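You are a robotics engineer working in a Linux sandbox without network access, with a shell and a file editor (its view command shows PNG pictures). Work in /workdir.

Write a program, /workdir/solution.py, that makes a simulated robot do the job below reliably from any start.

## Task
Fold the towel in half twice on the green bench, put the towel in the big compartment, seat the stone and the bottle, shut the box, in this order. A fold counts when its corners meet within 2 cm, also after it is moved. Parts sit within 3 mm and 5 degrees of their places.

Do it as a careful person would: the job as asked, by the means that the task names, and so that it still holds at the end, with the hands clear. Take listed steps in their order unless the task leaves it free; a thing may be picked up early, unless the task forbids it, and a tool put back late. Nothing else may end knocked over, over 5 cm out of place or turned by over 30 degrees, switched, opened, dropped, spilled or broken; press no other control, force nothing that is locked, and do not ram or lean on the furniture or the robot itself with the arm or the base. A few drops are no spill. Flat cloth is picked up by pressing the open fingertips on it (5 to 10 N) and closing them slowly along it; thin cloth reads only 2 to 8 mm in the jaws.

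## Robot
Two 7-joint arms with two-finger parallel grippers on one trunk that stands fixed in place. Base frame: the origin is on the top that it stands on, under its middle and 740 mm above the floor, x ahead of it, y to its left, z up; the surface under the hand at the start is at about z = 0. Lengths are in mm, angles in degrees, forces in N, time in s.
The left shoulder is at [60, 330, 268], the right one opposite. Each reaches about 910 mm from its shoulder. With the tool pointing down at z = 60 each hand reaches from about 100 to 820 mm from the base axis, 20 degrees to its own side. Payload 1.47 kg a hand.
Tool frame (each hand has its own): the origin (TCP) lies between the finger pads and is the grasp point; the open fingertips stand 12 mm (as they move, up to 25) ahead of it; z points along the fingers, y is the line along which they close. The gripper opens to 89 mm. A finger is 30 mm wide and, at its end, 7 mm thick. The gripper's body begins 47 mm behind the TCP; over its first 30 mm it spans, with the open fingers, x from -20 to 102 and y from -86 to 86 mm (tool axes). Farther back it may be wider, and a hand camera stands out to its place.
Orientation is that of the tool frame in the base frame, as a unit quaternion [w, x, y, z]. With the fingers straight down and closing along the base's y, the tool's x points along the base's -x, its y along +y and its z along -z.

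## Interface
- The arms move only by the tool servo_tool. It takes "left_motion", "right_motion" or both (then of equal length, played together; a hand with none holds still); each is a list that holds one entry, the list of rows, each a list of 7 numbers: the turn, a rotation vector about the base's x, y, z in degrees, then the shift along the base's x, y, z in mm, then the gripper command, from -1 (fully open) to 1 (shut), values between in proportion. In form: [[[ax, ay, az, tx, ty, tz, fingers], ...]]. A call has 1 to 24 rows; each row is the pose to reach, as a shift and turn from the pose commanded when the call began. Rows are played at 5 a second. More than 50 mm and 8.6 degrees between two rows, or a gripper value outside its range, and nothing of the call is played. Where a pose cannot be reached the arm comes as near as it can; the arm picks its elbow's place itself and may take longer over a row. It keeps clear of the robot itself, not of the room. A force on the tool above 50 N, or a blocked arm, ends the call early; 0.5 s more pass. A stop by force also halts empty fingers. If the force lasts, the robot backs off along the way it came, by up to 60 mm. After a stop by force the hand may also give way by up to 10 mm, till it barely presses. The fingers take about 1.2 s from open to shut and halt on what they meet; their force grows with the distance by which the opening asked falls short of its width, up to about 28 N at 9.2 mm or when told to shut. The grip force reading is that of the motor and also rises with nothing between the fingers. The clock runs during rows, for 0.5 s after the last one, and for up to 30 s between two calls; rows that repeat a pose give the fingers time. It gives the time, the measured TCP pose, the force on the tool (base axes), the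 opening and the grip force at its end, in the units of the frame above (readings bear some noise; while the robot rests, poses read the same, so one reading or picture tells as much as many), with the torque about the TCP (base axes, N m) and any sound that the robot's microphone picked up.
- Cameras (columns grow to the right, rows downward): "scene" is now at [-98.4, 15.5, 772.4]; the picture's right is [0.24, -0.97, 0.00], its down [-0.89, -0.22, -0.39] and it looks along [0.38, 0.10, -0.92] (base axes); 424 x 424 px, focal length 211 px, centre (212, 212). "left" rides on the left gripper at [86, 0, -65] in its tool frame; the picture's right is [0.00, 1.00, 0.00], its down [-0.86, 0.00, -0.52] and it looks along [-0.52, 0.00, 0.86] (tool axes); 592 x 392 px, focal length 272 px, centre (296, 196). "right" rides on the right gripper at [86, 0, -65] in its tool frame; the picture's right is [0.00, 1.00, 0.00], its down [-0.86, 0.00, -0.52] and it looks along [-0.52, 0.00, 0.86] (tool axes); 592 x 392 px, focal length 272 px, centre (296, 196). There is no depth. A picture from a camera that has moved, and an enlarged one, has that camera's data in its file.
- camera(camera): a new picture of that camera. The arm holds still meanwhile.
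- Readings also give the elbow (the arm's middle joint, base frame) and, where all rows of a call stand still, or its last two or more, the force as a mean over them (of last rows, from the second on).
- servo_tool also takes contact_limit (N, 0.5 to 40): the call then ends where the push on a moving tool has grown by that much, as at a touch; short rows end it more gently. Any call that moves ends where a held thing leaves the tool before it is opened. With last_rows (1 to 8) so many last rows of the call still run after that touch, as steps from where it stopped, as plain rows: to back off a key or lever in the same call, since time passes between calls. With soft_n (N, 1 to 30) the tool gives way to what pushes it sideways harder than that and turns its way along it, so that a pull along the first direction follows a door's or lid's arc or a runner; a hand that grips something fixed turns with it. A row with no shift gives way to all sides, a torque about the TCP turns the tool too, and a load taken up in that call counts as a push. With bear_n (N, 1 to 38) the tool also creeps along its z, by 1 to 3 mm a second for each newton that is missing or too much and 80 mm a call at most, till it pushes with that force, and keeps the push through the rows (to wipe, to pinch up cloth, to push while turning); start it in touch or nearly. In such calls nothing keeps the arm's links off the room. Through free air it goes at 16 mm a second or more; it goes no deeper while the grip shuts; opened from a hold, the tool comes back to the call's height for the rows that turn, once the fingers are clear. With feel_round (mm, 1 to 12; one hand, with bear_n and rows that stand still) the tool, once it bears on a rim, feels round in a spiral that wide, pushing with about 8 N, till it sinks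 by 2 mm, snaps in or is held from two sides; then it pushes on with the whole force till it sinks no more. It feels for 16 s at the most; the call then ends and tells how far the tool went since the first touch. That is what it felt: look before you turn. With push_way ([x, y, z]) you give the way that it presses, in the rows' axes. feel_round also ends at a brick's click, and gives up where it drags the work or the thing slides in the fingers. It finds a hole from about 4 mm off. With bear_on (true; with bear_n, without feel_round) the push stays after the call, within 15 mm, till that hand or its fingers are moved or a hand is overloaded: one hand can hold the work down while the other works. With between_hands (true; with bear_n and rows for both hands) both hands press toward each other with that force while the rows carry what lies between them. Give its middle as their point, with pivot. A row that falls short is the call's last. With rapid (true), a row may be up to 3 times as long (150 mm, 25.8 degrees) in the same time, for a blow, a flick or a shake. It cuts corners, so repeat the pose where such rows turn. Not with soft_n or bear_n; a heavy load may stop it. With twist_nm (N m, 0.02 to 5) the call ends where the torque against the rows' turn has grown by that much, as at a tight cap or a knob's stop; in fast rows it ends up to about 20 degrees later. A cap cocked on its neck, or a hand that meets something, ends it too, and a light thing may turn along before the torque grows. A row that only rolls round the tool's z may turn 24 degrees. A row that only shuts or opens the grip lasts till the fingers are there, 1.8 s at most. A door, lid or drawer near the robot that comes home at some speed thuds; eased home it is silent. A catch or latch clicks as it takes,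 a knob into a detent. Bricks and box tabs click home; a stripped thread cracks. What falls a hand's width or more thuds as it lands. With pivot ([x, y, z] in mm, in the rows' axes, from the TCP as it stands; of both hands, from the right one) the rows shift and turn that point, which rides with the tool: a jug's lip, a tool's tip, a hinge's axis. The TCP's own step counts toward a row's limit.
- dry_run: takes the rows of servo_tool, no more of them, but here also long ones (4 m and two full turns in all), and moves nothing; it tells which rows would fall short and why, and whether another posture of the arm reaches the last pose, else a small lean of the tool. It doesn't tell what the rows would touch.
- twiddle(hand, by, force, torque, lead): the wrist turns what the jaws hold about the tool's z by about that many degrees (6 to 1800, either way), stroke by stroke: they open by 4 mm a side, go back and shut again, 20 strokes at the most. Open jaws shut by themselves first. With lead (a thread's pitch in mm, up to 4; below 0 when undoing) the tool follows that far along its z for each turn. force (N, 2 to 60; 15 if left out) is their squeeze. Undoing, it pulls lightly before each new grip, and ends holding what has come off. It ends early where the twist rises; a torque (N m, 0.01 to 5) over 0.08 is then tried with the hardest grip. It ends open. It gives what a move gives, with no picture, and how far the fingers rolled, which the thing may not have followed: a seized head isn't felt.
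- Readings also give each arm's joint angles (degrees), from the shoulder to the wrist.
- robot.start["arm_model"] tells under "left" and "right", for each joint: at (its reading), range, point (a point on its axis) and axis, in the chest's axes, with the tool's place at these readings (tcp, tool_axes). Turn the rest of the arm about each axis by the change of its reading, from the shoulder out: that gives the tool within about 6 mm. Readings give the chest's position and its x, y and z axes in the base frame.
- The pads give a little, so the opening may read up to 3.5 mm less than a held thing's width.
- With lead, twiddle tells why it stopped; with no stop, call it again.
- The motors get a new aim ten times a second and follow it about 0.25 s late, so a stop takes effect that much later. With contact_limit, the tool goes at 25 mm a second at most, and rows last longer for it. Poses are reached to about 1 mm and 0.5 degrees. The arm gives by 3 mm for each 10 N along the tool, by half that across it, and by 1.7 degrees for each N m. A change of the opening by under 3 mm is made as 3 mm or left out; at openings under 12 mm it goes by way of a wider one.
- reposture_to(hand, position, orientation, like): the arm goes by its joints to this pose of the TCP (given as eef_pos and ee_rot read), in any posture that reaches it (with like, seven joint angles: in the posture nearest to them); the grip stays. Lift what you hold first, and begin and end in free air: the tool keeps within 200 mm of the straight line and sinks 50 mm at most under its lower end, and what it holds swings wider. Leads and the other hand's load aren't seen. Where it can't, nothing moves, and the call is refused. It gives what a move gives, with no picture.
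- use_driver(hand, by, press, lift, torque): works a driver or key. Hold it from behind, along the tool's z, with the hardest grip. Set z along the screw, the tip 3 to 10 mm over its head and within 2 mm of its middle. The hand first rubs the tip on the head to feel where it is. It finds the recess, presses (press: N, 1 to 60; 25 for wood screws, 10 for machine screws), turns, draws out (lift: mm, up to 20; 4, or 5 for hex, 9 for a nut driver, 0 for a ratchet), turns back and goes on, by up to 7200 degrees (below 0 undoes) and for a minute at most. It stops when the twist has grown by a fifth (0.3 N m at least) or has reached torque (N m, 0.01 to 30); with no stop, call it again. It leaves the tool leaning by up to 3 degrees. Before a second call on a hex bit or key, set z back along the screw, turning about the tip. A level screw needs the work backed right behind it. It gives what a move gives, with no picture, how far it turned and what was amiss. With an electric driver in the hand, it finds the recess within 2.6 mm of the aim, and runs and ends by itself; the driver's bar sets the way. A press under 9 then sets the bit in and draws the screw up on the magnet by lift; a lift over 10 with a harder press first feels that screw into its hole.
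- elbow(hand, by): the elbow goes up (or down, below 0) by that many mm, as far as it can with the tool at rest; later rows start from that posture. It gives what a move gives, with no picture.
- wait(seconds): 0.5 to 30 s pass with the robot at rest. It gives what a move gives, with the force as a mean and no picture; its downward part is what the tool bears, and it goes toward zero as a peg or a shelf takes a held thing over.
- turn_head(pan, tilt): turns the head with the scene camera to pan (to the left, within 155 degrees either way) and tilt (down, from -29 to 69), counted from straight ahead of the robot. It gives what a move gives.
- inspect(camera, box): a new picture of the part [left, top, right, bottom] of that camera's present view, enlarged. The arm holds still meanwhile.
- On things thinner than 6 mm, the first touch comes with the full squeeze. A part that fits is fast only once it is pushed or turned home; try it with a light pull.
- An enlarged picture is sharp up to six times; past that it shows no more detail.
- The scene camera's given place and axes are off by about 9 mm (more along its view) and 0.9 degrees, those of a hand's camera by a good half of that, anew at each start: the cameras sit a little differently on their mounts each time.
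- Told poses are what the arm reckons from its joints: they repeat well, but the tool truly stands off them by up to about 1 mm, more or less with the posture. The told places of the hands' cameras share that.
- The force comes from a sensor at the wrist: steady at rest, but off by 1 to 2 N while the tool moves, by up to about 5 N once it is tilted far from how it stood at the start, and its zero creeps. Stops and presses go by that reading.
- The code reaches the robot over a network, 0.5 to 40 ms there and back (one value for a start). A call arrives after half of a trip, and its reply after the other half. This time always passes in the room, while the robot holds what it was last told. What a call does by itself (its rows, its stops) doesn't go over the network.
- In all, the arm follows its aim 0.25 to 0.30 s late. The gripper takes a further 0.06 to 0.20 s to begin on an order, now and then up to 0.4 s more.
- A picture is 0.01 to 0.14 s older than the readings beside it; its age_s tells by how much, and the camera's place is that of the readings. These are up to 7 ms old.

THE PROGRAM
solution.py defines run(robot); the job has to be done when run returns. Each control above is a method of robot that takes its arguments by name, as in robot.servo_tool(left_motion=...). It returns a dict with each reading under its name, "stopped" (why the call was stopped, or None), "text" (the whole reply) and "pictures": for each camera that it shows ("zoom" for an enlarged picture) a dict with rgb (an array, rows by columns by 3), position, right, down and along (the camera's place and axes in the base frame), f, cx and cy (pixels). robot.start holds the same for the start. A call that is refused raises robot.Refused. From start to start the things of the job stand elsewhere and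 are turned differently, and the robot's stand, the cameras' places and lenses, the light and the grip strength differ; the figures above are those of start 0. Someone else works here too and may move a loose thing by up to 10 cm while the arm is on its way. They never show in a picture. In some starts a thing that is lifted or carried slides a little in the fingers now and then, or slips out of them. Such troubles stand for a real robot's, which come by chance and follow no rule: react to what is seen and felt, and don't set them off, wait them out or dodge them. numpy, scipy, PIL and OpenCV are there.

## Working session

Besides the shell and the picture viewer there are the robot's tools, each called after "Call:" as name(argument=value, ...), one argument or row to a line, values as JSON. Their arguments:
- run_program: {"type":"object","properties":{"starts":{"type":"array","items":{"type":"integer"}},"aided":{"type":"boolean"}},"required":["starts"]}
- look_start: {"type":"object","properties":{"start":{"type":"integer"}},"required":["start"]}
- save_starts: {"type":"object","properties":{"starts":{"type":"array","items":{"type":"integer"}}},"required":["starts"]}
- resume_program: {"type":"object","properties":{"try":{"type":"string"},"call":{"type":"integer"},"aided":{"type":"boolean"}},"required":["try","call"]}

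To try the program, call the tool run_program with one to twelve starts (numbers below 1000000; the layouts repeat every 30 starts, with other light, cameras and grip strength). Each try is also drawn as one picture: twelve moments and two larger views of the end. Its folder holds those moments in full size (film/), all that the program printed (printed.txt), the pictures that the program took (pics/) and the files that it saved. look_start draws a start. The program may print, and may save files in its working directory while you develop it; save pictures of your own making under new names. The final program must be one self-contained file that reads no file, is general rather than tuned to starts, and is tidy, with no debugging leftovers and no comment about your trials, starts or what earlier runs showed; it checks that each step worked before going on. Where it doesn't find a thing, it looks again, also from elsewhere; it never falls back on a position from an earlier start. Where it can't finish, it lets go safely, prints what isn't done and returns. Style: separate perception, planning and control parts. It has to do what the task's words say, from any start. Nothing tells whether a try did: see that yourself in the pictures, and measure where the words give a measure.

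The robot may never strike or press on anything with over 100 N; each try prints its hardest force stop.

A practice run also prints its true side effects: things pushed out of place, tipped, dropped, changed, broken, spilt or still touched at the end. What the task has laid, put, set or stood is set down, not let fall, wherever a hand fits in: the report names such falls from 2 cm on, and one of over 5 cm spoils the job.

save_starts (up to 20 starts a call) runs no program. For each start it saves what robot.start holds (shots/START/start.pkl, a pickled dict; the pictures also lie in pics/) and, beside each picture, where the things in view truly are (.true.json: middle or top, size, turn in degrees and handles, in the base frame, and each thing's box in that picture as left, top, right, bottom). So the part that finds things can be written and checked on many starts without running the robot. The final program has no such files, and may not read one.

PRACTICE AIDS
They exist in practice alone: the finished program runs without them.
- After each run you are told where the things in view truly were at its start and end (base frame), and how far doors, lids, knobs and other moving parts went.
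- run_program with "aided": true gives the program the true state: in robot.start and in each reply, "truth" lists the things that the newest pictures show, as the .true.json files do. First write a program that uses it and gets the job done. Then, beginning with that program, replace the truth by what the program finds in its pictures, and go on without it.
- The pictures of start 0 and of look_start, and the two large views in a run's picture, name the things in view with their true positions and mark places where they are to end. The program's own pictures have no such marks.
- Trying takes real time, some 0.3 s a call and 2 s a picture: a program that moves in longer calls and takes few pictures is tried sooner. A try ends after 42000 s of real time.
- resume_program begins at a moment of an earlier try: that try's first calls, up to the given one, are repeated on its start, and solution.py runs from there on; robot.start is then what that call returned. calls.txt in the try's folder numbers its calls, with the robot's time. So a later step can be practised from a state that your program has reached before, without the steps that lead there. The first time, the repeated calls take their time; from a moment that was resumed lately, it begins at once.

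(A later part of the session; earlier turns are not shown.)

View /workdir/dev/m.png

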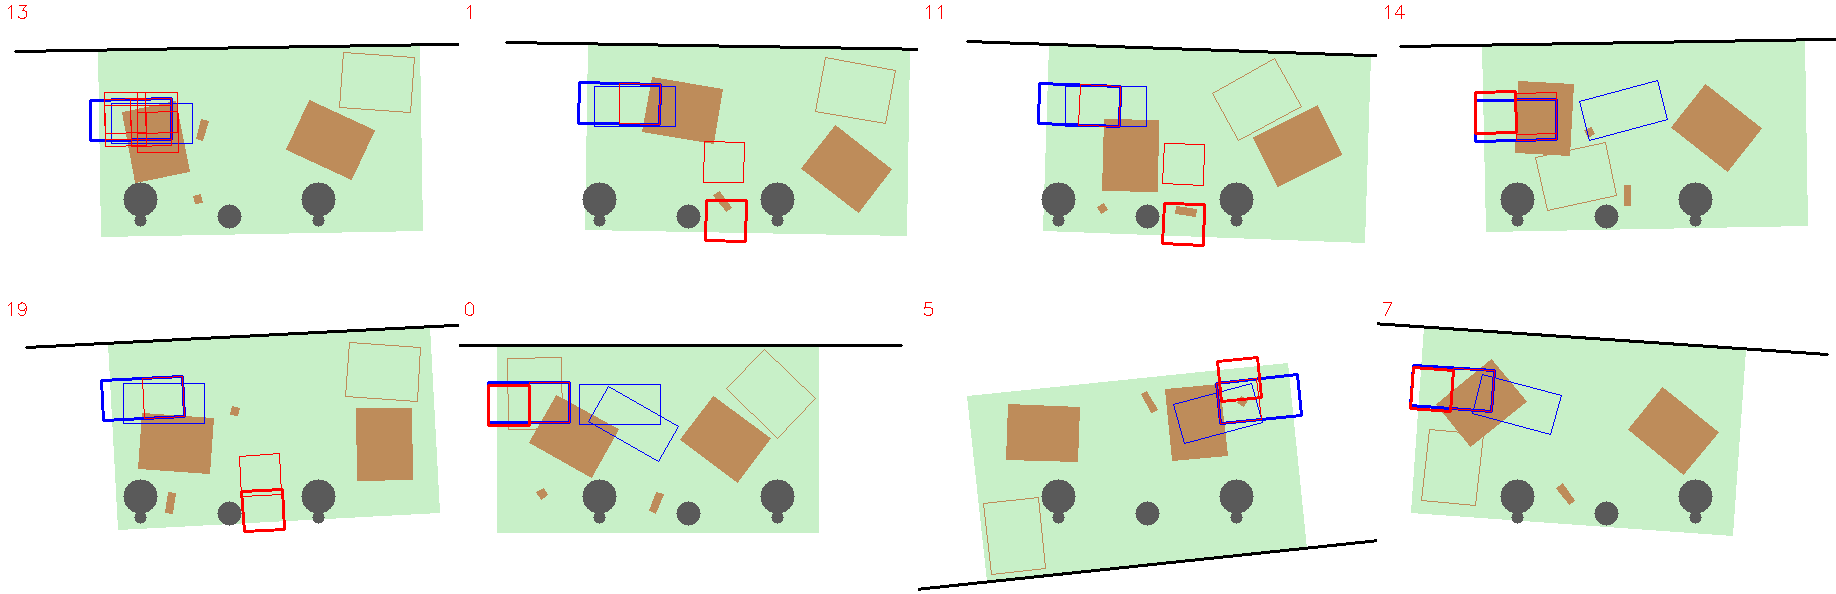

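```bash
cd /workdir && cat > dev/p3.py <<'EOF'
import sys; sys.path.insert(0,'/workdir/dev')
from ed import *
G='g_strokes.py'; F='j_folder.py'; H='h_control.py'
sub(G,'''                onward = self.feeling(*stance, frames, stroke.side).clip(max=20.0)
''','''                ways = np.moveaxis([self._poise_at(stroke, stance, frames, key)[0] for key in stroke.way], 2, 0)
                margins = np.minimum(margins, [way_margin(stance, postures_at(stance, way[0]), way, self.room) - 3 for way in ways])
                onward = self.feeling(*stance, frames, stroke.side).clip(max=20.0)
''')
between(G,'''            able = [pairs[pair] for pair''','    def _shifts','''            for pair in np.argsort(scooping[:, index])[:np.isfinite(scooping[:, index]).sum()]:
                if sequel := self._scoop(stroke, berths[index], *pairs[pair]):
                    step = stroke.handle(berths[index]) - stroke.handle(frame)
                    slides = self._slides(stroke.handle(frame), np.r_[step[:2], wrap(step[2])][None], costs[[index]])
                    yield from (replace(slide, sequel=sequel) for slide in slides)
                    break
                scooping[pair, norm(berths - berths[index]) < 45] = np.inf

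''')
sub(G,'''        if towel.overlaps(self.box):
            return []
''','''        if towel.overlaps(self.box):
            return []
        if hold.stroke.scooped:
            self._berths(hold.stroke)[2][:, self._docking(replace(hold, bites=[hold.bites[0][None]]), loose)[1][0]] += self.SHIFTING / 2
''')
sub(H,'self.bench = self.wall = self.towel = None','self.bench = self.wall = self.edges = self.towel = None')
sub(H,'''find_bench(self.eyes.last["scene"])
''','''find_bench(self.eyes.last["scene"])
        self.edges = open_edges(self.eyes.last["scene"], self.bench, self.wall)
''')
sub(F,'''    JAMS = {"flip": 8.4, "stow": 9.5}
''','')
sub(F,'''        self.planner = StrokePlanner(place.room, place.things["box"])
        self.stance''','''        self.planner = StrokePlanner(place.room, place.things["box"], place.edges)
        self.stance''')
sub(F,'''            self.planner = StrokePlanner(place.room, place.things["box"])
''','''            self.planner = StrokePlanner(place.room, place.things["box"], place.edges)
''')
sub(F,'''            approach = plan_approach(course, place.room.without(*SEATS))
            if approach is not None:''','''            approaches = [plan_approach(part, place.room.without(*SEATS)) for part in (course, course.sequel)[:1 + course.ends_at_berth]]
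            if all(approach is not None for approach in approaches):''')
sub(F,'return course, approach\n','return course, approaches\n')
sub(G,'''    @property
    def brink(self):''','''    @property
    def ends_at_berth(self):
        return self.stroke is SHIFT and self.sequel is not None

    @property
    def brink(self):''')
between(F,'    def _touch(','    def _feel(','''    def _laid(self, stroke, station):
        self.stroke, self.station, self.middle, self.shifts_made = stroke, station, stroke.middle(station), 0

''')
between(F,'    def _find_stack(','    def _aim_pinch(','''    def _find_stack(self, stroke, guess, floor):
        """Looks at the four tips from over the cloth. Returns the frame of the twice folded towel."""
        self._glide([PAT.state(placed(guess, 12.0, 75.0 * stroke.side * (self.stance[0].side != stroke.side))[None], 0.0, 95.0)], 30.0)
        self._play([self.state], [0.0])
        towel = Towel([self.eyes.look(self.hands[0])], self.place.bench, floor + 3.0, "box" if floor else "bench")
        peek2("loosed", self); tw("loosed", guess)
        return placed(towel.square_corner(*stroke.tips(towel.aligned(guess))), 0.0, 0.0, -45 * stroke.side)

    def _tips_meet(self, stroke, stack, floor):
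        """Feels whether all four layers reach to the corner of the twice folded towel."""
        spots = (placed(stack, ahead - 7.0, stroke.side * (aside - 15.0)) for ahead, aside in self.TIP_REACHES)
        tw("tips", stack)
        meet = any(self.FOUR_LAYERS[0] < self._feel(spot, floor) < self.FOUR_LAYERS[1] for spot in spots)
        self._glide([self._at_height(90.0)], 20.0)
        hfelt(stack)
        return meet

''')
between(F,'    def _take_hold(','    def _aim_halving(','''    def _take_stance(self, jaw, state):
        self.stance, self.state = (jaw,), state
        self.arms.move({jaw.hand: jaw.pose(state[0], max(self.arms.opening[jaw.hand], 3.0))}, step=20.0, settle=1)

    def _arrive(self, course, approach):
        """Brings the open jaw over the start of a course."""
        place, (jaw,) = self.place, course.stance
        place.rest(other(jaw.hand))
        place.rise(jaw.hand)
        self.arms.grip({jaw.hand: course.stroke.opening})
        place.go(jaw.hand, approach)
        self._take_stance(jaw, course.carry[0] + [0, 0, 0, 75.0, 0])

    def _take_hold(self, course):
        """Presses the fingertips on the cloth and, unless it is only to slide, rubs it up between them."""
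        rub, (jaw,) = RUBS[course.stroke.kind], course.stance
        frames = self._aim_pinch(course) if course.stroke.kind == "pinch" else course.carry[0][:, :3]
        if not self.place.towel.is_seen_by(self.eyes.look(jaw.hand)):
            raise Trouble("the towel is not where it was")
        self._glide([rub.state(frames, rub.first, 44.0)], 20.0, settle=3)
        self._glide([rub.state(frames, rub.first)], 6.0, contact_limit=6.0)
        if (self.arms.pose(jaw.hand).point - jaw.pose(self.state[0], rub.first).point)[2] > 14:
            raise Trouble("the fingers met something under the towel")
        if not self.place.towel.is_seen_by(self.eyes.look(jaw.hand)):
            raise Trouble("the towel is not where it was")
        if course.stroke is not SHIFT:
            self._play([rub.state(frames, opening) for opening in rub.openings], rub.openings, bear_n=rub.force)
            self._play([self.state] * 3)
            self._check_grip()
            if self.arms.width(jaw.hand) > 20:
                raise Trouble("the fingers hold more than cloth")

    def _slide(self, course):
        """Slides the towel over the bench."""
        start, force = course.carry[0][0, :3], RUBS["shift"].force
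        self._play([self._at_height(2.0)] * 3, bear_n=force)
        self._glide(course.lay, 12.0, settle=2, bear_n=force)
        self._glide([self._at_height(80.0)], 20.0)
        self.middle = moved(np.r_[self.place.towel.prism.centre, 0.0], start, course.station)[:2]
        self.station = None if self.station is None else moved(self.station, start, course.station)
        self.shifts_made += 1

    def _scoop(self, course):
        """Reaches under the hem that stands out over the bench's edge, raises it and shuts the jaw on it."""
        shut, openings = course.carry[0], np.r_[np.linspace(FULL_OPENING, 0.0, 9), 0.0, 0.0]
        under = 23.0 - 21.0 * np.tan(np.radians(shut[0, 4]))
        peek2("pushed", self); tw("pushed", placed(shut[0], -SCOOP_DEPTH, -course.stroke.offsets[0]))
        self._glide([scooping_state(shut, FULL_OPENING, 40.0, -15.0)], 20.0, settle=3)
        if self._glide([scooping_state(shut, FULL_OPENING, *key) for key in ((40, 20), (28, 42), (under, 42), (1, 8), (0, 0))], 10.0, contact_limit=7.0):
            self._glide([scooping_state(shut, FULL_OPENING, 40.0, down) for down in (20, -40)], 10.0)
            raise Trouble("the fingers met something at the edge of the bench")
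        peek2("raised", self)
        self._play([scooping_state(shut, opening) for opening in openings], openings)
        self._play([self.state] * 2)
        peek2("bitten", self); tw(f"bitten {self.arms.width(self.hands[0])}", placed(shut[0], -SCOOP_DEPTH, -course.stroke.offsets[0]))
        self._check_grip()

    def _release(self, stroke):
        """Opens the jaws, rising so that a tilted one does not dig in, draws them off the hem and lifts them."""
        (opening, back, away), parts = stroke.release, np.r_[np.linspace(0, 1, 9)[1:], 1.0]
        step = np.c_[placed(self.state, -back) - self.state[:, :3], opening / 2 * np.abs(np.sin(np.radians(self.state[:, 4]))), [0.0]]
        self._play([self.state + part * step for part in parts], opening * parts)
        self._glide([np.c_[placed(self.state, back - away), self.state[:, 3:] + (2.0, 0.0)]], 6.0)
        self._glide([self._at_height(85.0)], 15.0)

    def _lift(self, course):
        self.station = None
        self._glide(course.carry[1:], 22.0 if course.stroke.scooped else 32.0, settle=2)
        self._check_grip()

    def _spread(self, course):
        """Draws the hanging towel out over the bench."""
        self._glide(course.lay, 20.0, settle=1)
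        self._check_grip()
        self._release(SPREAD)
        self._laid(SPREAD, course.station)

''')
sub(F,'        return self._spread(course)\n','        self._spread(course)\n')
sub(F,'        return HALVE, station\n','        self._laid(HALVE, station)\n')
between(F,'    def _flip(','    def let_go(','''    def _flip(self, course):
        """Lays the held end on the other one and checks both folds."""
        stroke, (jaw,), stowing = course.stroke, course.stance, STOWS[-course.stroke.side]
        station = placed(np.r_[self._see(jaw.hand).square_corner(*stroke.tips(course.station))[:2], course.station[2]], -stroke.length)
        guess = placed(station, stroke.length, 0.0, 180.0)
        peek2("carried", self); tw(f"carried {station - course.station}", guess)
        self._glide([state + np.r_[station - course.station, 0, 0] for state in course.lay], 14.0, settle=1)
        self._check_grip()
        peek2("landed", self); tw("landed", guess)
        self._release(stroke)
        self._laid(stroke, station)
        self._take_stance(Jaw(jaw.hand, -jaw.side), PAT.state(placed(guess, 12.0)[None], 0.0, 95.0))
        stack = self._find_stack(stowing, guess, 0.0)
        bare = max((placed(stack, ahead, aside * stowing.side) for ahead, aside in ((-16, 0), (-16, 30), (10, -26), (35, -26))),
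                   key=lambda frame: min(self.planner.room.clearance(frame[:2]), 30.0))
        if not self._tips_meet(stowing, stack, self._feel(bare, 0.0)):
            self.station = None

    def _stow(self, course):
        """Lays the folded towel in the box and checks its corners."""
        stroke, station, (jaw,) = course.stroke, course.station, course.stance
        peek2("carried", self); tw("carried", self.state[0])
        self._glide(course.lay, 16.0, settle=1)
        peek2("landed", self); tw("landed", station)
        self._release(stroke)
        self._laid(stroke, station)
        if np.isfinite(self.planner.feeling(jaw, station[None], stroke.side)):
            self._take_stance(replace(jaw, lean=0.0), PAT.state(placed(station, 12.0)[None], 0.0, 95.0))
            stack, ledge = self._find_stack(stroke, station, BOX_FLOOR), placed(station, 12.0, -29.5 * stroke.side)
            top = self.planner.box.height if self.planner.box.distance(ledge) > -BOX_WALL else INSERT_TOP
            if norm(stack - station) > 45 or not self._tips_meet(stroke, stack, BOX_FLOOR + self._feel(ledge, top)):
                self.station = None

''')
between(F,'''        course, approach = self._choose(holds)''',None,'''        course, approaches = self._choose(holds)
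        note("COURSE", course.stroke.kind, course.stance, course.cost, course.carry[0][:, :3].round().tolist(), course.station)
        if course.ends_at_berth:
            brink = course.sequel.brink
            course = course.fitted_to(edge_near(self.place.look_at(at_height(brink, 0.0), 300.0), brink))
            hedge(course.sequel, brink)
        self.failed_bites += list(course.carry[0][:, :2])
        try:
            self._arrive(course, approaches[0])
            self._take_hold(course)
            if course.stroke is SHIFT:
                self._slide(course)
                if course := course.sequel:
                    self._arrive(course, approaches[1])
                    self._scoop(course)
            if course:
                self._lift(course)
                {"pinch": self._halve, "flip": self._flip, "stow": self._stow, "spread": self._spread}[course.stroke.kind](course)
            self.failed_bites = []
        finally:
            self.let_go()
''')
C='dev/cloth.py'
between(C,'def _make1','def _seat1','''_laid0, _slide0, _in0 = Folder._laid, Folder._slide, Folder.check_inside
def _laid1(f, stroke, station): _laid0(f, stroke, station); HIST.append(stroke.kind)
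def _slide1(f, c): _slide0(f, c); c.sequel or HIST.append('shift')
def _in1(f): _in0(f); HIST.append(('in' if f.stowed else 'OUT') + str((tw('inside') or [0])[-1]))
Folder._laid, Folder._slide, Folder.check_inside, _make1 = _laid1, _slide1, _in1, _make0
def hedge(c, old):
    t = _S['truth'].get('green bench'); j = c.stance[0]
    note('SCOOP', c.stroke.kind, c.stroke.side, j, c.carry[0], c.lay[-1], c.brink - old, t and Rect(np.array(t['top'][:2]), t['yaw'], (1190, 690)).distance(c.brink))
    HIST.append(f"{j.hand[0]}{'L' * (j.lean > 0)}{c.carry[0][0, 4]:.0f}/{c.lay[-1][0, 4]:.0f}")
''')
sub(C,"HIST[-1] in ('halve', 'flip')","HIST[-1] == 'halve'")
EOF
python3 dev/p3.py; sh dev/b.sh dev/cloth.py dev/nop.py; python3 dev/chk.py; grep -n "BITES\|WIPES\|STACK_BITE\|stack_at\|\.load(" src/*.py
```

```text
(no output)
```

Call:
run_program(
  starts=[0,1,2,3,5,6,9,13,14,18],
  aided=true,
)

```text
start 0: the program ran to its end; ended at 1380 s after 861 calls; force stops 0; side effects: none; picture: runs/193_start0/film.png
truly, at the start (base frame, mm): towel middle [200.0, 112.0, 16.0], its own corners [[180.0, 106.0, 1.0], [164.0, 37.0, 12.0], [151.0, 84.0, 24.0], [236.0, 231.0, 1.0]], 26% lying open; green bench top [274.0, 112.0, 0.0], turned -90.0 degrees; big compartment top [255.0, -162.0, 6.0], turned -37.0 degrees; cleaning kit box middle [273.0, -138.0, 31.0], turned -37.0 degrees; oilstone middle [38.0, 120.0, 13.0], turned 157.0 degrees; dropper bottle middle [71.0, 542.0, 23.0], turned 163.0 degrees; kit box lid middle [284.0, 424.0, 20.0], turned -29.0 degrees
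truly, at the end (base frame, mm): towel middle [136.0, 616.0, 4.0], its own corners [[314.0, 636.0, 6.0], [271.0, 663.0, 13.0], [5.0, 721.0, 10.0], [27.0, 724.0, 16.0]], 51% lying open; green bench top [274.0, 112.0, 0.0], turned -90.0 degrees; big compartment top [255.0, -162.0, 6.0], turned -37.0 degrees; cleaning kit box middle [273.0, -138.0, 31.0], turned -37.0 degrees; oilstone middle [532.0, -395.0, 13.0], turned 66.0 degrees; dropper bottle middle [501.0, 572.0, 23.0], turned 32.0 degrees; kit box lid middle [454.0, -279.0, 20.0], turned 137.0 degrees; red plug middle [93.0, -855.0, 7.0], turned 0.0 degrees
Not done: fold the towel and put it in the box; seat the stone; seat the bottle; shut the box (an edge of the towel is not where it should be).
!a posture was refused: it |halve|12|shift|shift|shift|shift|shift|!bottle is not in fingers|l45/-25|flip|42~-0.00|spread|spread|spread|spread|spread|halve|21|shift|!an edge of T is not where |!an edge of T is not where |!an edge of T is not where |!an edge of T is not where |!an edge of T is not where |!an edge of T is not where |!an edge of T is not where |!an edge of T is not where |321|33|min

start 1: the program ran to its end; ended at 441 s after 306 calls; force stops 0; side effects: none; picture: runs/193_start1/film.png
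truly, at the start (base frame, mm): towel middle [238.0, -217.0, 16.0], its own corners [[220.0, -220.0, 1.0], [170.0, -253.0, 15.0], [188.0, -258.0, 22.0], [314.0, -128.0, 1.0]], 28% lying open; green bench top [283.0, -219.0, 0.0], turned -91.0 degrees; cleaning kit box middle [173.0, -586.0, 31.0], turned -38.0 degrees; oilstone middle [55.0, -127.0, 13.0], turned 38.0 degrees; kit box lid middle [391.0, 21.0, 20.0], turned 170.0 degrees
truly, at the end (base frame, mm): towel middle [407.0, -189.0, 4.0], its own corners [[500.0, -329.0, 15.0], [481.0, -33.0, 1.0], [460.0, -32.0, 2.0], [478.0, -303.0, 25.0]], 52% lying open; green bench top [283.0, -219.0, 0.0], turned -91.0 degrees; big compartment top [154.0, -611.0, 6.0], turned -38.0 degrees; cleaning kit box middle [173.0, -586.0, 31.0], turned -38.0 degrees; oilstone middle [55.0, -127.0, 13.0], turned 38.0 degrees; dropper bottle middle [93.0, -24.0, 23.0], turned -137.0 degrees; kit box lid middle [480.0, -453.0, 20.0], turned 180.0 degrees
Not done: fold the towel and put it in the box; seat the stone; seat the bottle; shut the box (an edge of the towel is not where it should be).
!stopped (right hand): held|halve|!an edge of T is not where |!an edge of T is not where |!an edge of T is not where |!an edge of T is not where |!an edge of T is not where |!an edge of T is not where |!an edge of T is not where |!an edge of T is not where |300|11|min

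start 2: the program ran to its end; ended at 1469 s after 889 calls; force stops 0; side effects: none; picture: runs/193_start2/film.png
truly, at the start (base frame, mm): towel middle [263.0, -210.0, 16.0], its own corners [[285.0, -199.0, 1.0], [306.0, -176.0, 23.0], [284.0, -136.0, 14.0], [218.0, -295.0, 1.0]], 28% lying open; green bench top [126.0, -187.0, 0.0], turned 89.0 degrees; big compartment top [328.0, 191.0, 6.0], turned 164.0 degrees; cleaning kit box middle [320.0, 162.0, 31.0], turned 164.0 degrees; oilstone middle [425.0, -170.0, 13.0], turned -143.0 degrees; dropper bottle middle [346.0, -352.0, 23.0], turned -98.0 degrees; kit box lid middle [41.0, -532.0, 20.0], turned 89.0 degrees
truly, at the end (base frame, mm): towel middle [377.0, -329.0, 4.0], its own corners [[434.0, -477.0, 11.0], [450.0, -452.0, 1.0], [471.0, -190.0, 9.0], [429.0, -184.0, 23.0]], 53% lying open; green bench top [126.0, -187.0, 0.0], turned 89.0 degrees; big compartment top [328.0, 191.0, 6.0], turned 164.0 degrees; cleaning kit box middle [320.0, 162.0, 31.0], turned 164.0 degrees; oilstone middle [15.0, -709.0, 13.0], turned -9.0 degrees; dropper bottle middle [-126.0, -707.0, 23.0], turned 171.0 degrees; kit box lid middle [41.0, -532.0, 20.0], turned 89.0 degrees
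shift|!hem of T stands across fin|halve|7|r35/-25|flip|59~2.69|spread|shift|shift|!hem of T stands across fin|!hem of T stands across fin|!hem of T stands across fin|spread|!corner of T was not caught|spread|spread|spread|spread|spread|spread|spread|spread|halve|45|293|42|min

start 3: the program ran to its end; ended at 1018 s after 667 calls; force stops 0; side effects: none; picture: runs/193_start3/film.png
truly, at the start (base frame, mm): towel middle [317.0, -187.0, 16.0], its own corners [[339.0, -185.0, 1.0], [356.0, -121.0, 7.0], [337.0, -122.0, 7.0], [261.0, -284.0, 1.0]], 29% lying open; green bench top [196.0, -212.0, 0.0], turned 95.0 degrees; big compartment top [252.0, 51.0, 6.0], turned -15.0 degrees; cleaning kit box middle [260.0, 81.0, 31.0], turned -15.0 degrees; oilstone middle [355.0, -324.0, 13.0], turned -89.0 degrees; dropper bottle middle [453.0, -502.0, 23.0], turned -139.0 degrees; kit box lid middle [170.0, -620.0, 20.0], turned -135.0 degrees
truly, at the end (base frame, mm): towel middle [437.0, -590.0, 6.0], its own corners [[502.0, -521.0, 3.0], [506.0, -514.0, 1.0], [508.0, -530.0, 6.0], [499.0, -501.0, 1.0]], 27% lying open; green bench top [196.0, -212.0, 0.0], turned 95.0 degrees; big compartment top [252.0, 51.0, 6.0], turned -15.0 degrees; cleaning kit box middle [260.0, 81.0, 31.0], turned -15.0 degrees; oilstone middle [43.0, -742.0, 13.0], turned -134.0 degrees; dropper bottle middle [-26.0, -713.0, 23.0], turned -93.0 degrees; kit box lid middle [170.0, -620.0, 20.0], turned -135.0 degrees
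Not done: fold the towel and put it in the box; seat the stone; seat the bottle; shut the box (no clear way for the right arm).
shift|halve|10|shift|rL35/0|flip|24~2.52|!T is not in fingers|spread|spread|shift|!hem of T stands across fin|halve|14|rL35/-25|flip|31~1.60|!no clear way for right arm|!no clear way for right arm|!no clear way for right arm|!no clear way for right arm|!out of reach|!no clear way for right arm|!no clear way for right arm|!out of reach|!no clear way for right arm|!out of reach|!no clear way for right arm|!no clear way for right arm|!out of reach|!no clear way for right arm|!out of reach|!no clear way for right arm|!out of reach|!no clear way for right arm|!no clear way for right arm|!no clear way for right arm|!no clear way for right arm|!no clear way for right arm|!no clear way for right arm|!no clear way for right arm|!no clear way for right arm|!no clear way for right arm|!no clear way for right arm|!no clear way for right arm|!no clear way for right arm|!no clear way for right arm|!no clear way for right arm|!no clear way for right arm|!no clear way for right arm|!no clear way for right arm|!no clear way for right arm|!no clear way for right arm|!no clear way for right arm|!no clear way for right arm|!no clear way for right arm|!no clear way for right arm|!no clear way for right arm|!no clear way for right arm|!no clear way for right arm|!no clear way for right arm|!no clear way for right arm|!no clear way for right arm|!no clear way for right arm|!no clear way for right arm|!no clear way for right arm|!no clear way for right arm|!no clear way for right arm|!no clear way for right arm|!no clear way for right arm|!no clear way for right arm|!no clear way for right arm|!no clear way for right arm|!no clear way for right arm|!no clear way for right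 arm|!no clear way for right arm|!no clear way for right arm|!no clear way for right arm|!no clear way for right arm|31|26|min

start 5: the program ran to its end; ended at 914 s after 565 calls; force stops 0; side effects: none; picture: runs/193_start5/film.png
truly, at the start (base frame, mm): towel middle [252.0, 42.0, 18.0], its own corners [[270.0, 50.0, 1.0], [282.0, 113.0, 26.0], [289.0, 98.0, 42.0], [212.0, -70.0, 1.0]], 26% lying open; green bench top [150.0, 38.0, 0.0], turned 96.0 degrees; big compartment top [295.0, 355.0, 6.0], turned -2.0 degrees; cleaning kit box middle [296.0, 386.0, 31.0], turned -2.0 degrees; oilstone middle [411.0, -6.0, 13.0], turned 30.0 degrees; dropper bottle middle [412.0, -352.0, 23.0], turned 126.0 degrees; kit box lid middle [335.0, -181.0, 20.0], turned 96.0 degrees
truly, at the end (base frame, mm): towel middle [306.0, 345.0, 13.0], its own corners [[218.0, 296.0, 9.0], [213.0, 293.0, 7.0], [216.0, 315.0, 13.0], [219.0, 306.0, 11.0]], 25% lying open; green bench top [150.0, 38.0, 0.0], turned 96.0 degrees; big compartment top [295.0, 355.0, 6.0], turned -2.0 degrees; cleaning kit box middle [296.0, 386.0, 31.0], turned -2.0 degrees; oilstone middle [332.0, 584.0, 13.0], turned -15.0 degrees; dropper bottle middle [-83.0, 539.0, 23.0], turned 168.0 degrees; kit box lid middle [339.0, 19.0, 20.0], turned -168.0 degrees
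!bottle is not in fingers|!lid is not seen clearly fr|!lid is not seen clearly fr|!lid is not seen clearly fr|!hem of T stands across fin|halve|10|r45/-25|flip|11~4.50|shift|shift|rL45/-15|stow|23~3.78|in23|23|19|min

start 6: the program ran to its end; ended at 456 s after 337 calls; force stops 0; side effects: none; picture: runs/193_start6/film.png
truly, at the start (base frame, mm): towel middle [362.0, -228.0, 15.0], its own corners [[379.0, -208.0, 1.0], [401.0, -161.0, 12.0], [402.0, -211.0, 26.0], [313.0, -344.0, 1.0]], 28% lying open; green bench top [199.0, -209.0, 0.0], turned 96.0 degrees; big compartment top [193.0, 124.0, 6.0], turned -162.0 degrees; cleaning kit box middle [203.0, 95.0, 31.0], turned -162.0 degrees; oilstone middle [477.0, -340.0, 13.0], turned -31.0 degrees; dropper bottle middle [473.0, -469.0, 23.0], turned -20.0 degrees; kit box lid middle [307.0, -517.0, 20.0], turned 172.0 degrees
truly, at the end (base frame, mm): towel middle [455.0, -237.0, 2.0], its own corners [[554.0, -102.0, 4.0], [562.0, -104.0, -2.0], [498.0, -401.0, 1.0], [496.0, -398.0, 14.0]], 51% lying open; green bench top [199.0, -209.0, 0.0], turned 96.0 degrees; big compartment top [193.0, 124.0, 6.0], turned -162.0 degrees; cleaning kit box middle [203.0, 95.0, 31.0], turned -162.0 degrees; oilstone middle [94.0, -676.0, 13.0], turned -75.0 degrees; dropper bottle middle [499.0, -670.0, 23.0], turned -110.0 degrees; kit box lid middle [279.0, -614.0, 20.0], turned 112.0 degrees
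Not done: fold the towel and put it in the box; seat the stone; seat the bottle; shut the box (an edge of the towel is not where it should be).
halve|!an edge of T is not where |!an edge of T is not where |!an edge of T is not where |!an edge of T is not where |!an edge of T is not where |!an edge of T is not where |!an edge of T is not where |!an edge of T is not where |304|10|min

start 9: the program ran to its end; ended at 1443 s after 900 calls; force stops 0; side effects: none; picture: runs/193_start9/film.png
truly, at the start (base frame, mm): towel middle [295.0, -204.0, 19.0], its own corners [[319.0, -198.0, 1.0], [331.0, -134.0, 28.0], [317.0, -149.0, 35.0], [276.0, -322.0, 1.0]], 28% lying open; green bench top [158.0, -168.0, 0.0], turned 96.0 degrees; big compartment top [235.0, 107.0, 6.0], turned -118.0 degrees; cleaning kit box middle [263.0, 93.0, 31.0], turned -118.0 degrees; oilstone middle [426.0, -408.0, 13.0], turned 169.0 degrees; dropper bottle middle [289.0, -273.0, 23.0], turned 132.0 degrees; kit box lid middle [243.0, -575.0, 20.0], turned 97.0 degrees
truly, at the end (base frame, mm): towel middle [296.0, -237.0, 12.0], its own corners [[399.0, -285.0, 11.0], [382.0, -199.0, 13.0], [225.0, -74.0, 2.0], [306.0, -179.0, 1.0]], 36% lying open; green bench top [158.0, -168.0, 0.0], turned 96.0 degrees; big compartment top [235.0, 107.0, 6.0], turned -118.0 degrees; cleaning kit box middle [263.0, 93.0, 31.0], turned -118.0 degrees; oilstone middle [-3.0, -647.0, 13.0], turned -56.0 degrees; dropper bottle middle [74.0, -708.0, 23.0], turned -92.0 degrees; kit box lid middle [145.0, -526.0, 20.0], turned 7.0 degrees
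spread|spread|spread|spread|!out of reach|halve|10|r35/-25|flip|38~1.19|!T is not in fingers|spread|spread|spread|spread|halve|21|r35/-25|flip|19~2.03|spread|spread|spread|spread|shift|274|40|min

start 13: the program ran to its end; ended at 600 s after 405 calls; force stops 0; side effects: none; picture: runs/193_start13/film.png
truly, at the start (base frame, mm): towel middle [204.0, -130.0, 17.0], its own corners [[186.0, -134.0, 1.0], [167.0, -165.0, 19.0], [150.0, -185.0, 16.0], [255.0, -27.0, 1.0]], 26% lying open; green bench top [280.0, -114.0, 0.0], turned -89.0 degrees; big compartment top [269.0, -403.0, 6.0], turned -25.0 degrees; cleaning kit box middle [282.0, -375.0, 31.0], turned -25.0 degrees; oilstone middle [319.0, 101.0, 13.0], turned -16.0 degrees; dropper bottle middle [62.0, 117.0, 23.0], turned 156.0 degrees; kit box lid middle [274.0, 273.0, 20.0], turned -79.0 degrees
truly, at the end (base frame, mm): towel middle [360.0, 281.0, 4.0], its own corners [[435.0, 217.0, 7.0], [435.0, 207.0, 1.0], [435.0, 211.0, 3.0], [434.0, 209.0, 4.0]], 26% lying open; green bench top [280.0, -114.0, 0.0], turned -89.0 degrees; big compartment top [269.0, -403.0, 6.0], turned -25.0 degrees; cleaning kit box middle [282.0, -375.0, 31.0], turned -25.0 degrees; oilstone middle [514.0, -613.0, 13.0], turned 164.0 degrees; dropper bottle middle [62.0, 117.0, 23.0], turned 156.0 degrees; kit box lid middle [463.0, -165.0, 20.0], turned 42.0 degrees
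Not done: fold the towel and put it in the box; seat the stone; seat the bottle; shut the box (no clear way for the left arm).
halve|6|l45/-25|flip|12~4.10|!no clear way for left arm|!no clear way for left arm|!no clear way for left arm|!no clear way for left arm|!no clear way for left arm|!no clear way for left arm|!no clear way for left arm|!no clear way for left arm|!no clear way for left arm|!no clear way for left arm|!no clear way for left arm|!no clear way for left arm|!no clear way for left arm|!no clear way for left arm|!no clear way for left arm|!no clear way for left arm|!no clear way for left arm|!no clear way for left arm|!no clear way for left arm|!no clear way for left arm|!no clear way for left arm|!no clear way for left arm|!no clear way for left arm|!no clear way for left arm|!no clear way for left arm|!no clear way for left arm|!no clear way for left arm|!no clear way for left arm|!no clear way for left arm|!no clear way for left arm|!no clear way for left arm|!no clear way for left arm|!no clear way for left arm|!no clear way for left arm|!no clear way for left arm|!no clear way for left arm|!no clear way for left arm|!no clear way for left arm|!no clear way for left arm|!no clear way for left arm|!no clear way for left arm|!no clear way for left arm|!no clear way for left arm|!no clear way for left arm|!no clear way for left arm|!no clear way for left arm|!no clear way for left arm|!no clear way for left arm|!no clear way for left arm|!no clear way for left arm|!no clear way for left arm|!no clear way for left arm|!no clear way for left arm|!no clear way for left arm|!no clear way for left arm|!no clear way for left arm|12|12|min

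start 14: the program ran to its end; ended at 2462 s after 1682 calls; force stops 0; side effects: none; picture: runs/193_start14/film.png
truly, at the start (base frame, mm): towel middle [204.0, -149.0, 18.0], its own corners [[186.0, -159.0, 1.0], [185.0, -228.0, 18.0], [191.0, -217.0, 14.0], [250.0, -73.0, 1.0]], 24% lying open; green bench top [298.0, -143.0, 0.0], turned -89.0 degrees; big compartment top [345.0, -383.0, 6.0], turned 142.0 degrees; cleaning kit box middle [326.0, -407.0, 31.0], turned 142.0 degrees; oilstone middle [75.0, -78.0, 13.0], turned 0.0 degrees; dropper bottle middle [310.0, 62.0, 23.0], turned 34.0 degrees; kit box lid middle [362.0, 231.0, 20.0], turned 87.0 degrees
truly, at the end (base frame, mm): towel middle [243.0, -141.0, 3.0], its own corners [[412.0, -110.0, 1.0], [176.0, -294.0, 1.0], [170.0, -287.0, 3.0], [399.0, -105.0, 3.0]], 52% lying open; green bench top [298.0, -143.0, 0.0], turned -89.0 degrees; big compartment top [345.0, -383.0, 6.0], turned 142.0 degrees; cleaning kit box middle [326.0, -407.0, 31.0], turned 142.0 degrees; oilstone middle [98.0, -605.0, 13.0], turned 0.0 degrees; dropper bottle middle [516.0, -531.0, 23.0], turned 33.0 degrees; kit box lid middle [362.0, 231.0, 20.0], turned 87.0 degrees
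Not done: fold the towel and put it in the box; seat the stone; seat the bottle; shut the box (its folds did not come out neat).
!stone is not seen clearly |!stone is not seen clearly |!stone is not seen clearly |!stone is not seen clearly |!stone is not seen clearly |!stone is not seen clearly |spread|halve|10|shift|shift|shift|shift|shift|shift|shift|shift|shift|shift|shift|shift|shift|shift|shift|shift|shift|shift|shift|shift|shift|shift|shift|shift|shift|shift|shift|shift|shift|shift|shift|shift|shift|shift|shift|shift|shift|shift|shift|shift|shift|shift|shift|shift|shift|shift|!its folds did not come out|300|39|min

start 18: the program ran to its end; ended at 1426 s after 892 calls; force stops 0; side effects: none; picture: runs/193_start18/film.png
truly, at the start (base frame, mm): towel middle [288.0, -200.0, 16.0], its own corners [[313.0, -198.0, 1.0], [343.0, -189.0, 24.0], [335.0, -154.0, 21.0], [227.0, -262.0, 1.0]], 25% lying open; green bench top [186.0, -147.0, 0.0], turned 95.0 degrees; big compartment top [186.0, 105.0, 6.0], turned -83.0 degrees; cleaning kit box middle [217.0, 109.0, 31.0], turned -83.0 degrees; oilstone middle [432.0, -174.0, 13.0], turned -177.0 degrees; dropper bottle middle [425.0, -412.0, 23.0], turned -4.0 degrees; kit box lid middle [289.0, -551.0, 20.0], turned -171.0 degrees
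truly, at the end (base frame, mm): towel middle [424.0, -530.0, 7.0], its own corners [[489.0, -458.0, 10.0], [484.0, -444.0, 2.0], [488.0, -453.0, 2.0], [487.0, -451.0, 1.0]], 26% lying open; green bench top [186.0, -147.0, 0.0], turned 95.0 degrees; big compartment top [186.0, 105.0, 6.0], turned -83.0 degrees; cleaning kit box middle [217.0, 109.0, 31.0], turned -83.0 degrees; oilstone middle [53.0, -656.0, 13.0], turned 3.0 degrees; dropper bottle middle [10.0, -556.0, 23.0], turned 43.0 degrees; kit box lid middle [187.0, -545.0, 20.0], turned -171.0 degrees
spread|spread|spread|!second corner of T was not|!second corner of T was not|!T is not in fingers|spread|halve|5|r35/-25|flip|14~4.14|shift|r35/0|stow|spread|spread|!hem of T stands across fin|halve|9|r35/-25|flip|17~4.20|17|40|min
```

```bash
cd /workdir && python3 - <<'EOF'
import sys; sys.path.insert(0,'/workdir/dev')
from ed import *
sub('dev/cloth.py',"print(*HIST, (tw","print(*[str(k) + (f'*{n}' if (n := len(list(g))) > 1 else '') for k, g in itertools.groupby(HIST)][:45], (tw")
EOF
for s in 0 2 3 5 9 13 18; do echo == $s; grep -E "SCOOP|TOWEL (seen halve|pushed|bitten|carried|landed|loosed)" runs/193_start$s/log.txt | grep -B1 -A5 SCOOP | grep -v "^--" | sed -E 's/^\[[0-9]+ [0-9]+s\] //; s/TOWEL //; s/Jaw\(hand=//; s/ +/ /g' | cut -c1-120 | head -14 | grep -v "carried" | sed -E 's/^SCOOP (\w+ -?1).*side=(-?1).*\] ([-0-9.]+)$/SCOOP \1 cam\2 err \3/'; done
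```

```text
== 0
seen halve top 32 [[-65,-75,1],[66,125,1],[70,131,3],[-66,-78,5]] 7 249
SCOOP flip -1 cam1 err 1.53
pushed top 25 [[13,-4,-20],[238,11,1],[245,12,3],[11,-5,-21]] 7 236
bitten 2.9 top 24 [[5,-21,0],[239,11,1],[246,12,3],[4,-19,8]] 8 244
landed top 44 [[28,15,19],[24,-6,1],[17,-7,3],[31,16,33]] 14 40
loosed top 34 [[19,10,9],[24,-6,1],[18,-7,4],[-13,13,9]] 18 42
== 2
seen halve top 13 [[-19,-151,4],[-25,-150,1],[4,153,1],[6,151,4]] 7 305
SCOOP flip 1 'right', side=-1, lean=0.0) [[ 349.4 -796.2 89.2 8. 35. ]] [[ 352.9 -550.3 89.2 12. -25. ]] [-0.1 -7.7 -0.1
pushed top 13 [[305,6,4],[306,0,1],[14,2,-22],[14,2,-18]] 7 293
bitten 3.2 top 25 [[297,6,4],[298,-1,1],[6,22,-11],[9,29,-3]] 11 293
landed top 36 [[4,-7,5],[2,0,1],[54,-24,26],[47,-29,26]] 9 63
loosed top 31 [[3,-6,3],[2,0,1],[47,-3,8],[-1,-7,31]] 28 53
== 3
seen halve top 15 [[-23,133,1],[32,-163,1],[31,-165,3],[-32,130,1]] 9 302
SCOOP flip -1 'right', side=-1, lean=24.0) [[ 564.1 -362.2 -175.3 8. 35. ]] [[ 319. -382.5 -175.3 12. 0. ]] [6.1 0.5 0.2
pushed top 15 [[304,-5,1],[9,2,-12],[7,4,-11],[303,4,1]] 9 297
bitten 3.5 top 36 [[302,-6,1],[9,-11,32],[8,1,36],[300,4,1]] 12 296
landed top 47 [[3,9,1],[25,12,46],[21,0,47],[3,0,2]] 12 51
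loosed top 23 [[3,9,1],[-7,-3,5],[-15,-4,2],[3,-1,2]] 10 22
seen halve top 13 [[-11,-140,8],[-17,-146,1],[2,151,1],[8,160,9]] 14 308
SCOOP flip 1 'right', side=-1, lean=24.0) [[ 470.1 -796. 94.7 8. 35. ]] [[ 449.9 -550.8 94.7 12. -25. ]] [ 0.9 -11.3 0.2
pushed top 13 [[303,5,8],[311,1,1],[18,-1,-8],[8,3,-13]] 12 303
bitten 12.5 top 27 [[296,6,8],[304,1,1],[7,2,12],[-2,12,18]] 15 307
landed top 54 [[7,-5,7],[0,0,1],[23,-1,15],[20,-7,40]] 19 44
loosed top 26 [[7,-5,3],[0,0,1],[19,1,6],[-12,-6,1]] 13 32
== 5
seen halve top 26 [[6,-149,3],[1,-153,1],[-2,151,1],[2,151,10]] 10 304
SCOOP flip 1 'right', side=-1, lean=0.0) [[ 473. -534.8 96.5 8. 45. ]] [[ 445.3 -290.3 96.5 12. -25. ]] [ 0.7 -6.7 0.2] 
pushed top 16 [[304,4,3],[307,-1,1],[11,-2,-14],[9,3,-12]] 6 298
bitten 2.9 top 23 [[304,4,3],[307,-1,1],[6,0,10],[9,4,20]] 11 301
landed top 31 [[3,-6,3],[0,0,1],[14,0,27],[9,-5,23]] 9 30
loosed top 25 [[3,-6,3],[0,0,1],[8,4,6],[3,-2,4]] 4 11
SCOOP stow 1 'right', side=1, lean=24.0) [[ 454.8 -535.7 96.5 8. 45. ]] [[258.8 335.2 358.4 16. -15. ]] [ 0.6 -5.7 0.2] 
pushed top 25 [[8,18,0],[3,16,-6],[0,27,2],[3,20,1]] 7 13
bitten 4.8 top 32 [[11,18,24],[8,17,25],[5,27,32],[9,21,28]] 5 13
landed top 54 [[34,16,38],[33,13,41],[38,33,45],[36,24,41]] 9 21
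loosed top 53 [[-12,8,9],[-17,5,7],[-13,28,14],[-11,18,11]] 10 23
== 9
seen halve top 14 [[-24,-147,5],[4,154,1],[9,154,3],[-15,-147,8]] 10 303
SCOOP flip 1 cam-1 err 4
pushed top 15 [[307,5,5],[14,2,-20],[12,8,-16],[306,14,7]] 9 295
bitten 3.5 top 27 [[297,7,5],[1,18,6],[4,18,10],[295,15,8]] 9 296
landed top 36 [[1,-2,4],[35,-16,33],[29,-15,32],[4,-10,5]] 8 47
loosed top 39 [[1,-2,3],[7,-16,35],[-16,-17,16],[4,-10,4]] 24 35
seen halve top 26 [[-29,-146,4],[-11,151,9],[-11,149,10],[-13,-149,17]] 21 299
SCOOP flip 1 'right', side=-1, lean=0.0) [[ 421.4 -749.6 95.9 8. 35. ]] [[ 396.1 -504.9 95.9 12. -25. ]] [ 0.4 -3.8 0. ]
pushed top 16 [[303,3,4],[9,6,-18],[10,4,-16],[305,18,16]] 19 298
bitten 5.1 top 16 [[300,4,4],[9,12,8],[7,6,9],[300,19,16]] 19 293
landed top 38 [[2,-2,4],[37,-19,32],[35,-5,28],[-1,-16,10]] 15 48
loosed top 30 [[2,-2,1],[0,-14,10],[-14,-5,1],[-2,-15,5]] 14 19
== 13
seen halve top 8 [[7,-152,1],[-30,146,1],[-30,142,3],[8,-157,5]] 6 305
SCOOP flip -1 cam1 err 4.04
pushed top 9 [[16,-2,-8],[313,0,1],[309,0,3],[11,-2,-8]] 5 302
bitten 2.7 top 25 [[11,-2,11],[313,-1,1],[309,0,3],[10,-2,22]] 11 304
landed top 32 [[15,3,20],[0,0,1],[4,-1,3],[8,5,23]] 8 24
loosed top 18 [[10,1,7],[0,0,1],[4,-1,3],[2,1,4]] 4 12
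== 18
seen halve top 12 [[-20,153,5],[-17,154,9],[-24,-145,7],[-24,-147,6]] 5 301
SCOOP flip 1 'right', side=-1, lean=0.0) [[ 440.7 -731.1 95.5 8. 35. ]] [[ 417.3 -486.2 95.5 12. -25. ]] [ 0.5 -4.7 -0.1
pushed top 10 [[13,0,-13],[9,2,-9],[304,3,8],[307,3,6]] 7 299
bitten 12.3 top 24 [[10,11,-13],[-3,12,14],[299,2,8],[302,2,6]] 30 305
landed top 44 [[52,-13,29],[22,-11,44],[5,-1,8],[2,-1,6]] 34 56
loosed top 23 [[5,1,11],[-8,-5,3],[5,-1,5],[2,-1,4]] 6 16
SCOOP stow -1 'right', side=-1, lean=0.0) [[ 564.1 -372.9 -174.7 8. 35. ]] [[201.2 143.8 -82.9 16. 0. ]] [-3.6 -0.4 -0.2
pushed top 21 [[1,-47,6],[-1,-59,-6],[4,-49,-4],[2,-51,-6]] 9 18
bitten 4.4 top 37 [[9,-45,37],[8,-59,37],[10,-48,31],[10,-49,30]] 7 14
landed top 54 [[29,-44,49],[28,-60,50],[28,-50,44],[26,-51,43]] 8 16
loosed top 53 [[-14,-45,16],[-17,-62,10],[-15,-51,11],[-16,-51,10]] 8 18
seen halve top 14 [[1,149,1],[4,153,9],[-4,-148,6],[-4,-148,5]] 9 301
```

```bash
cd /workdir && python3 dev/fs.py pushed,raised,bitten,carried,landed,loosed 193_start0 193_start2 193_start3 193_start9 193_start13 && echo ok
```

```text
ok
```

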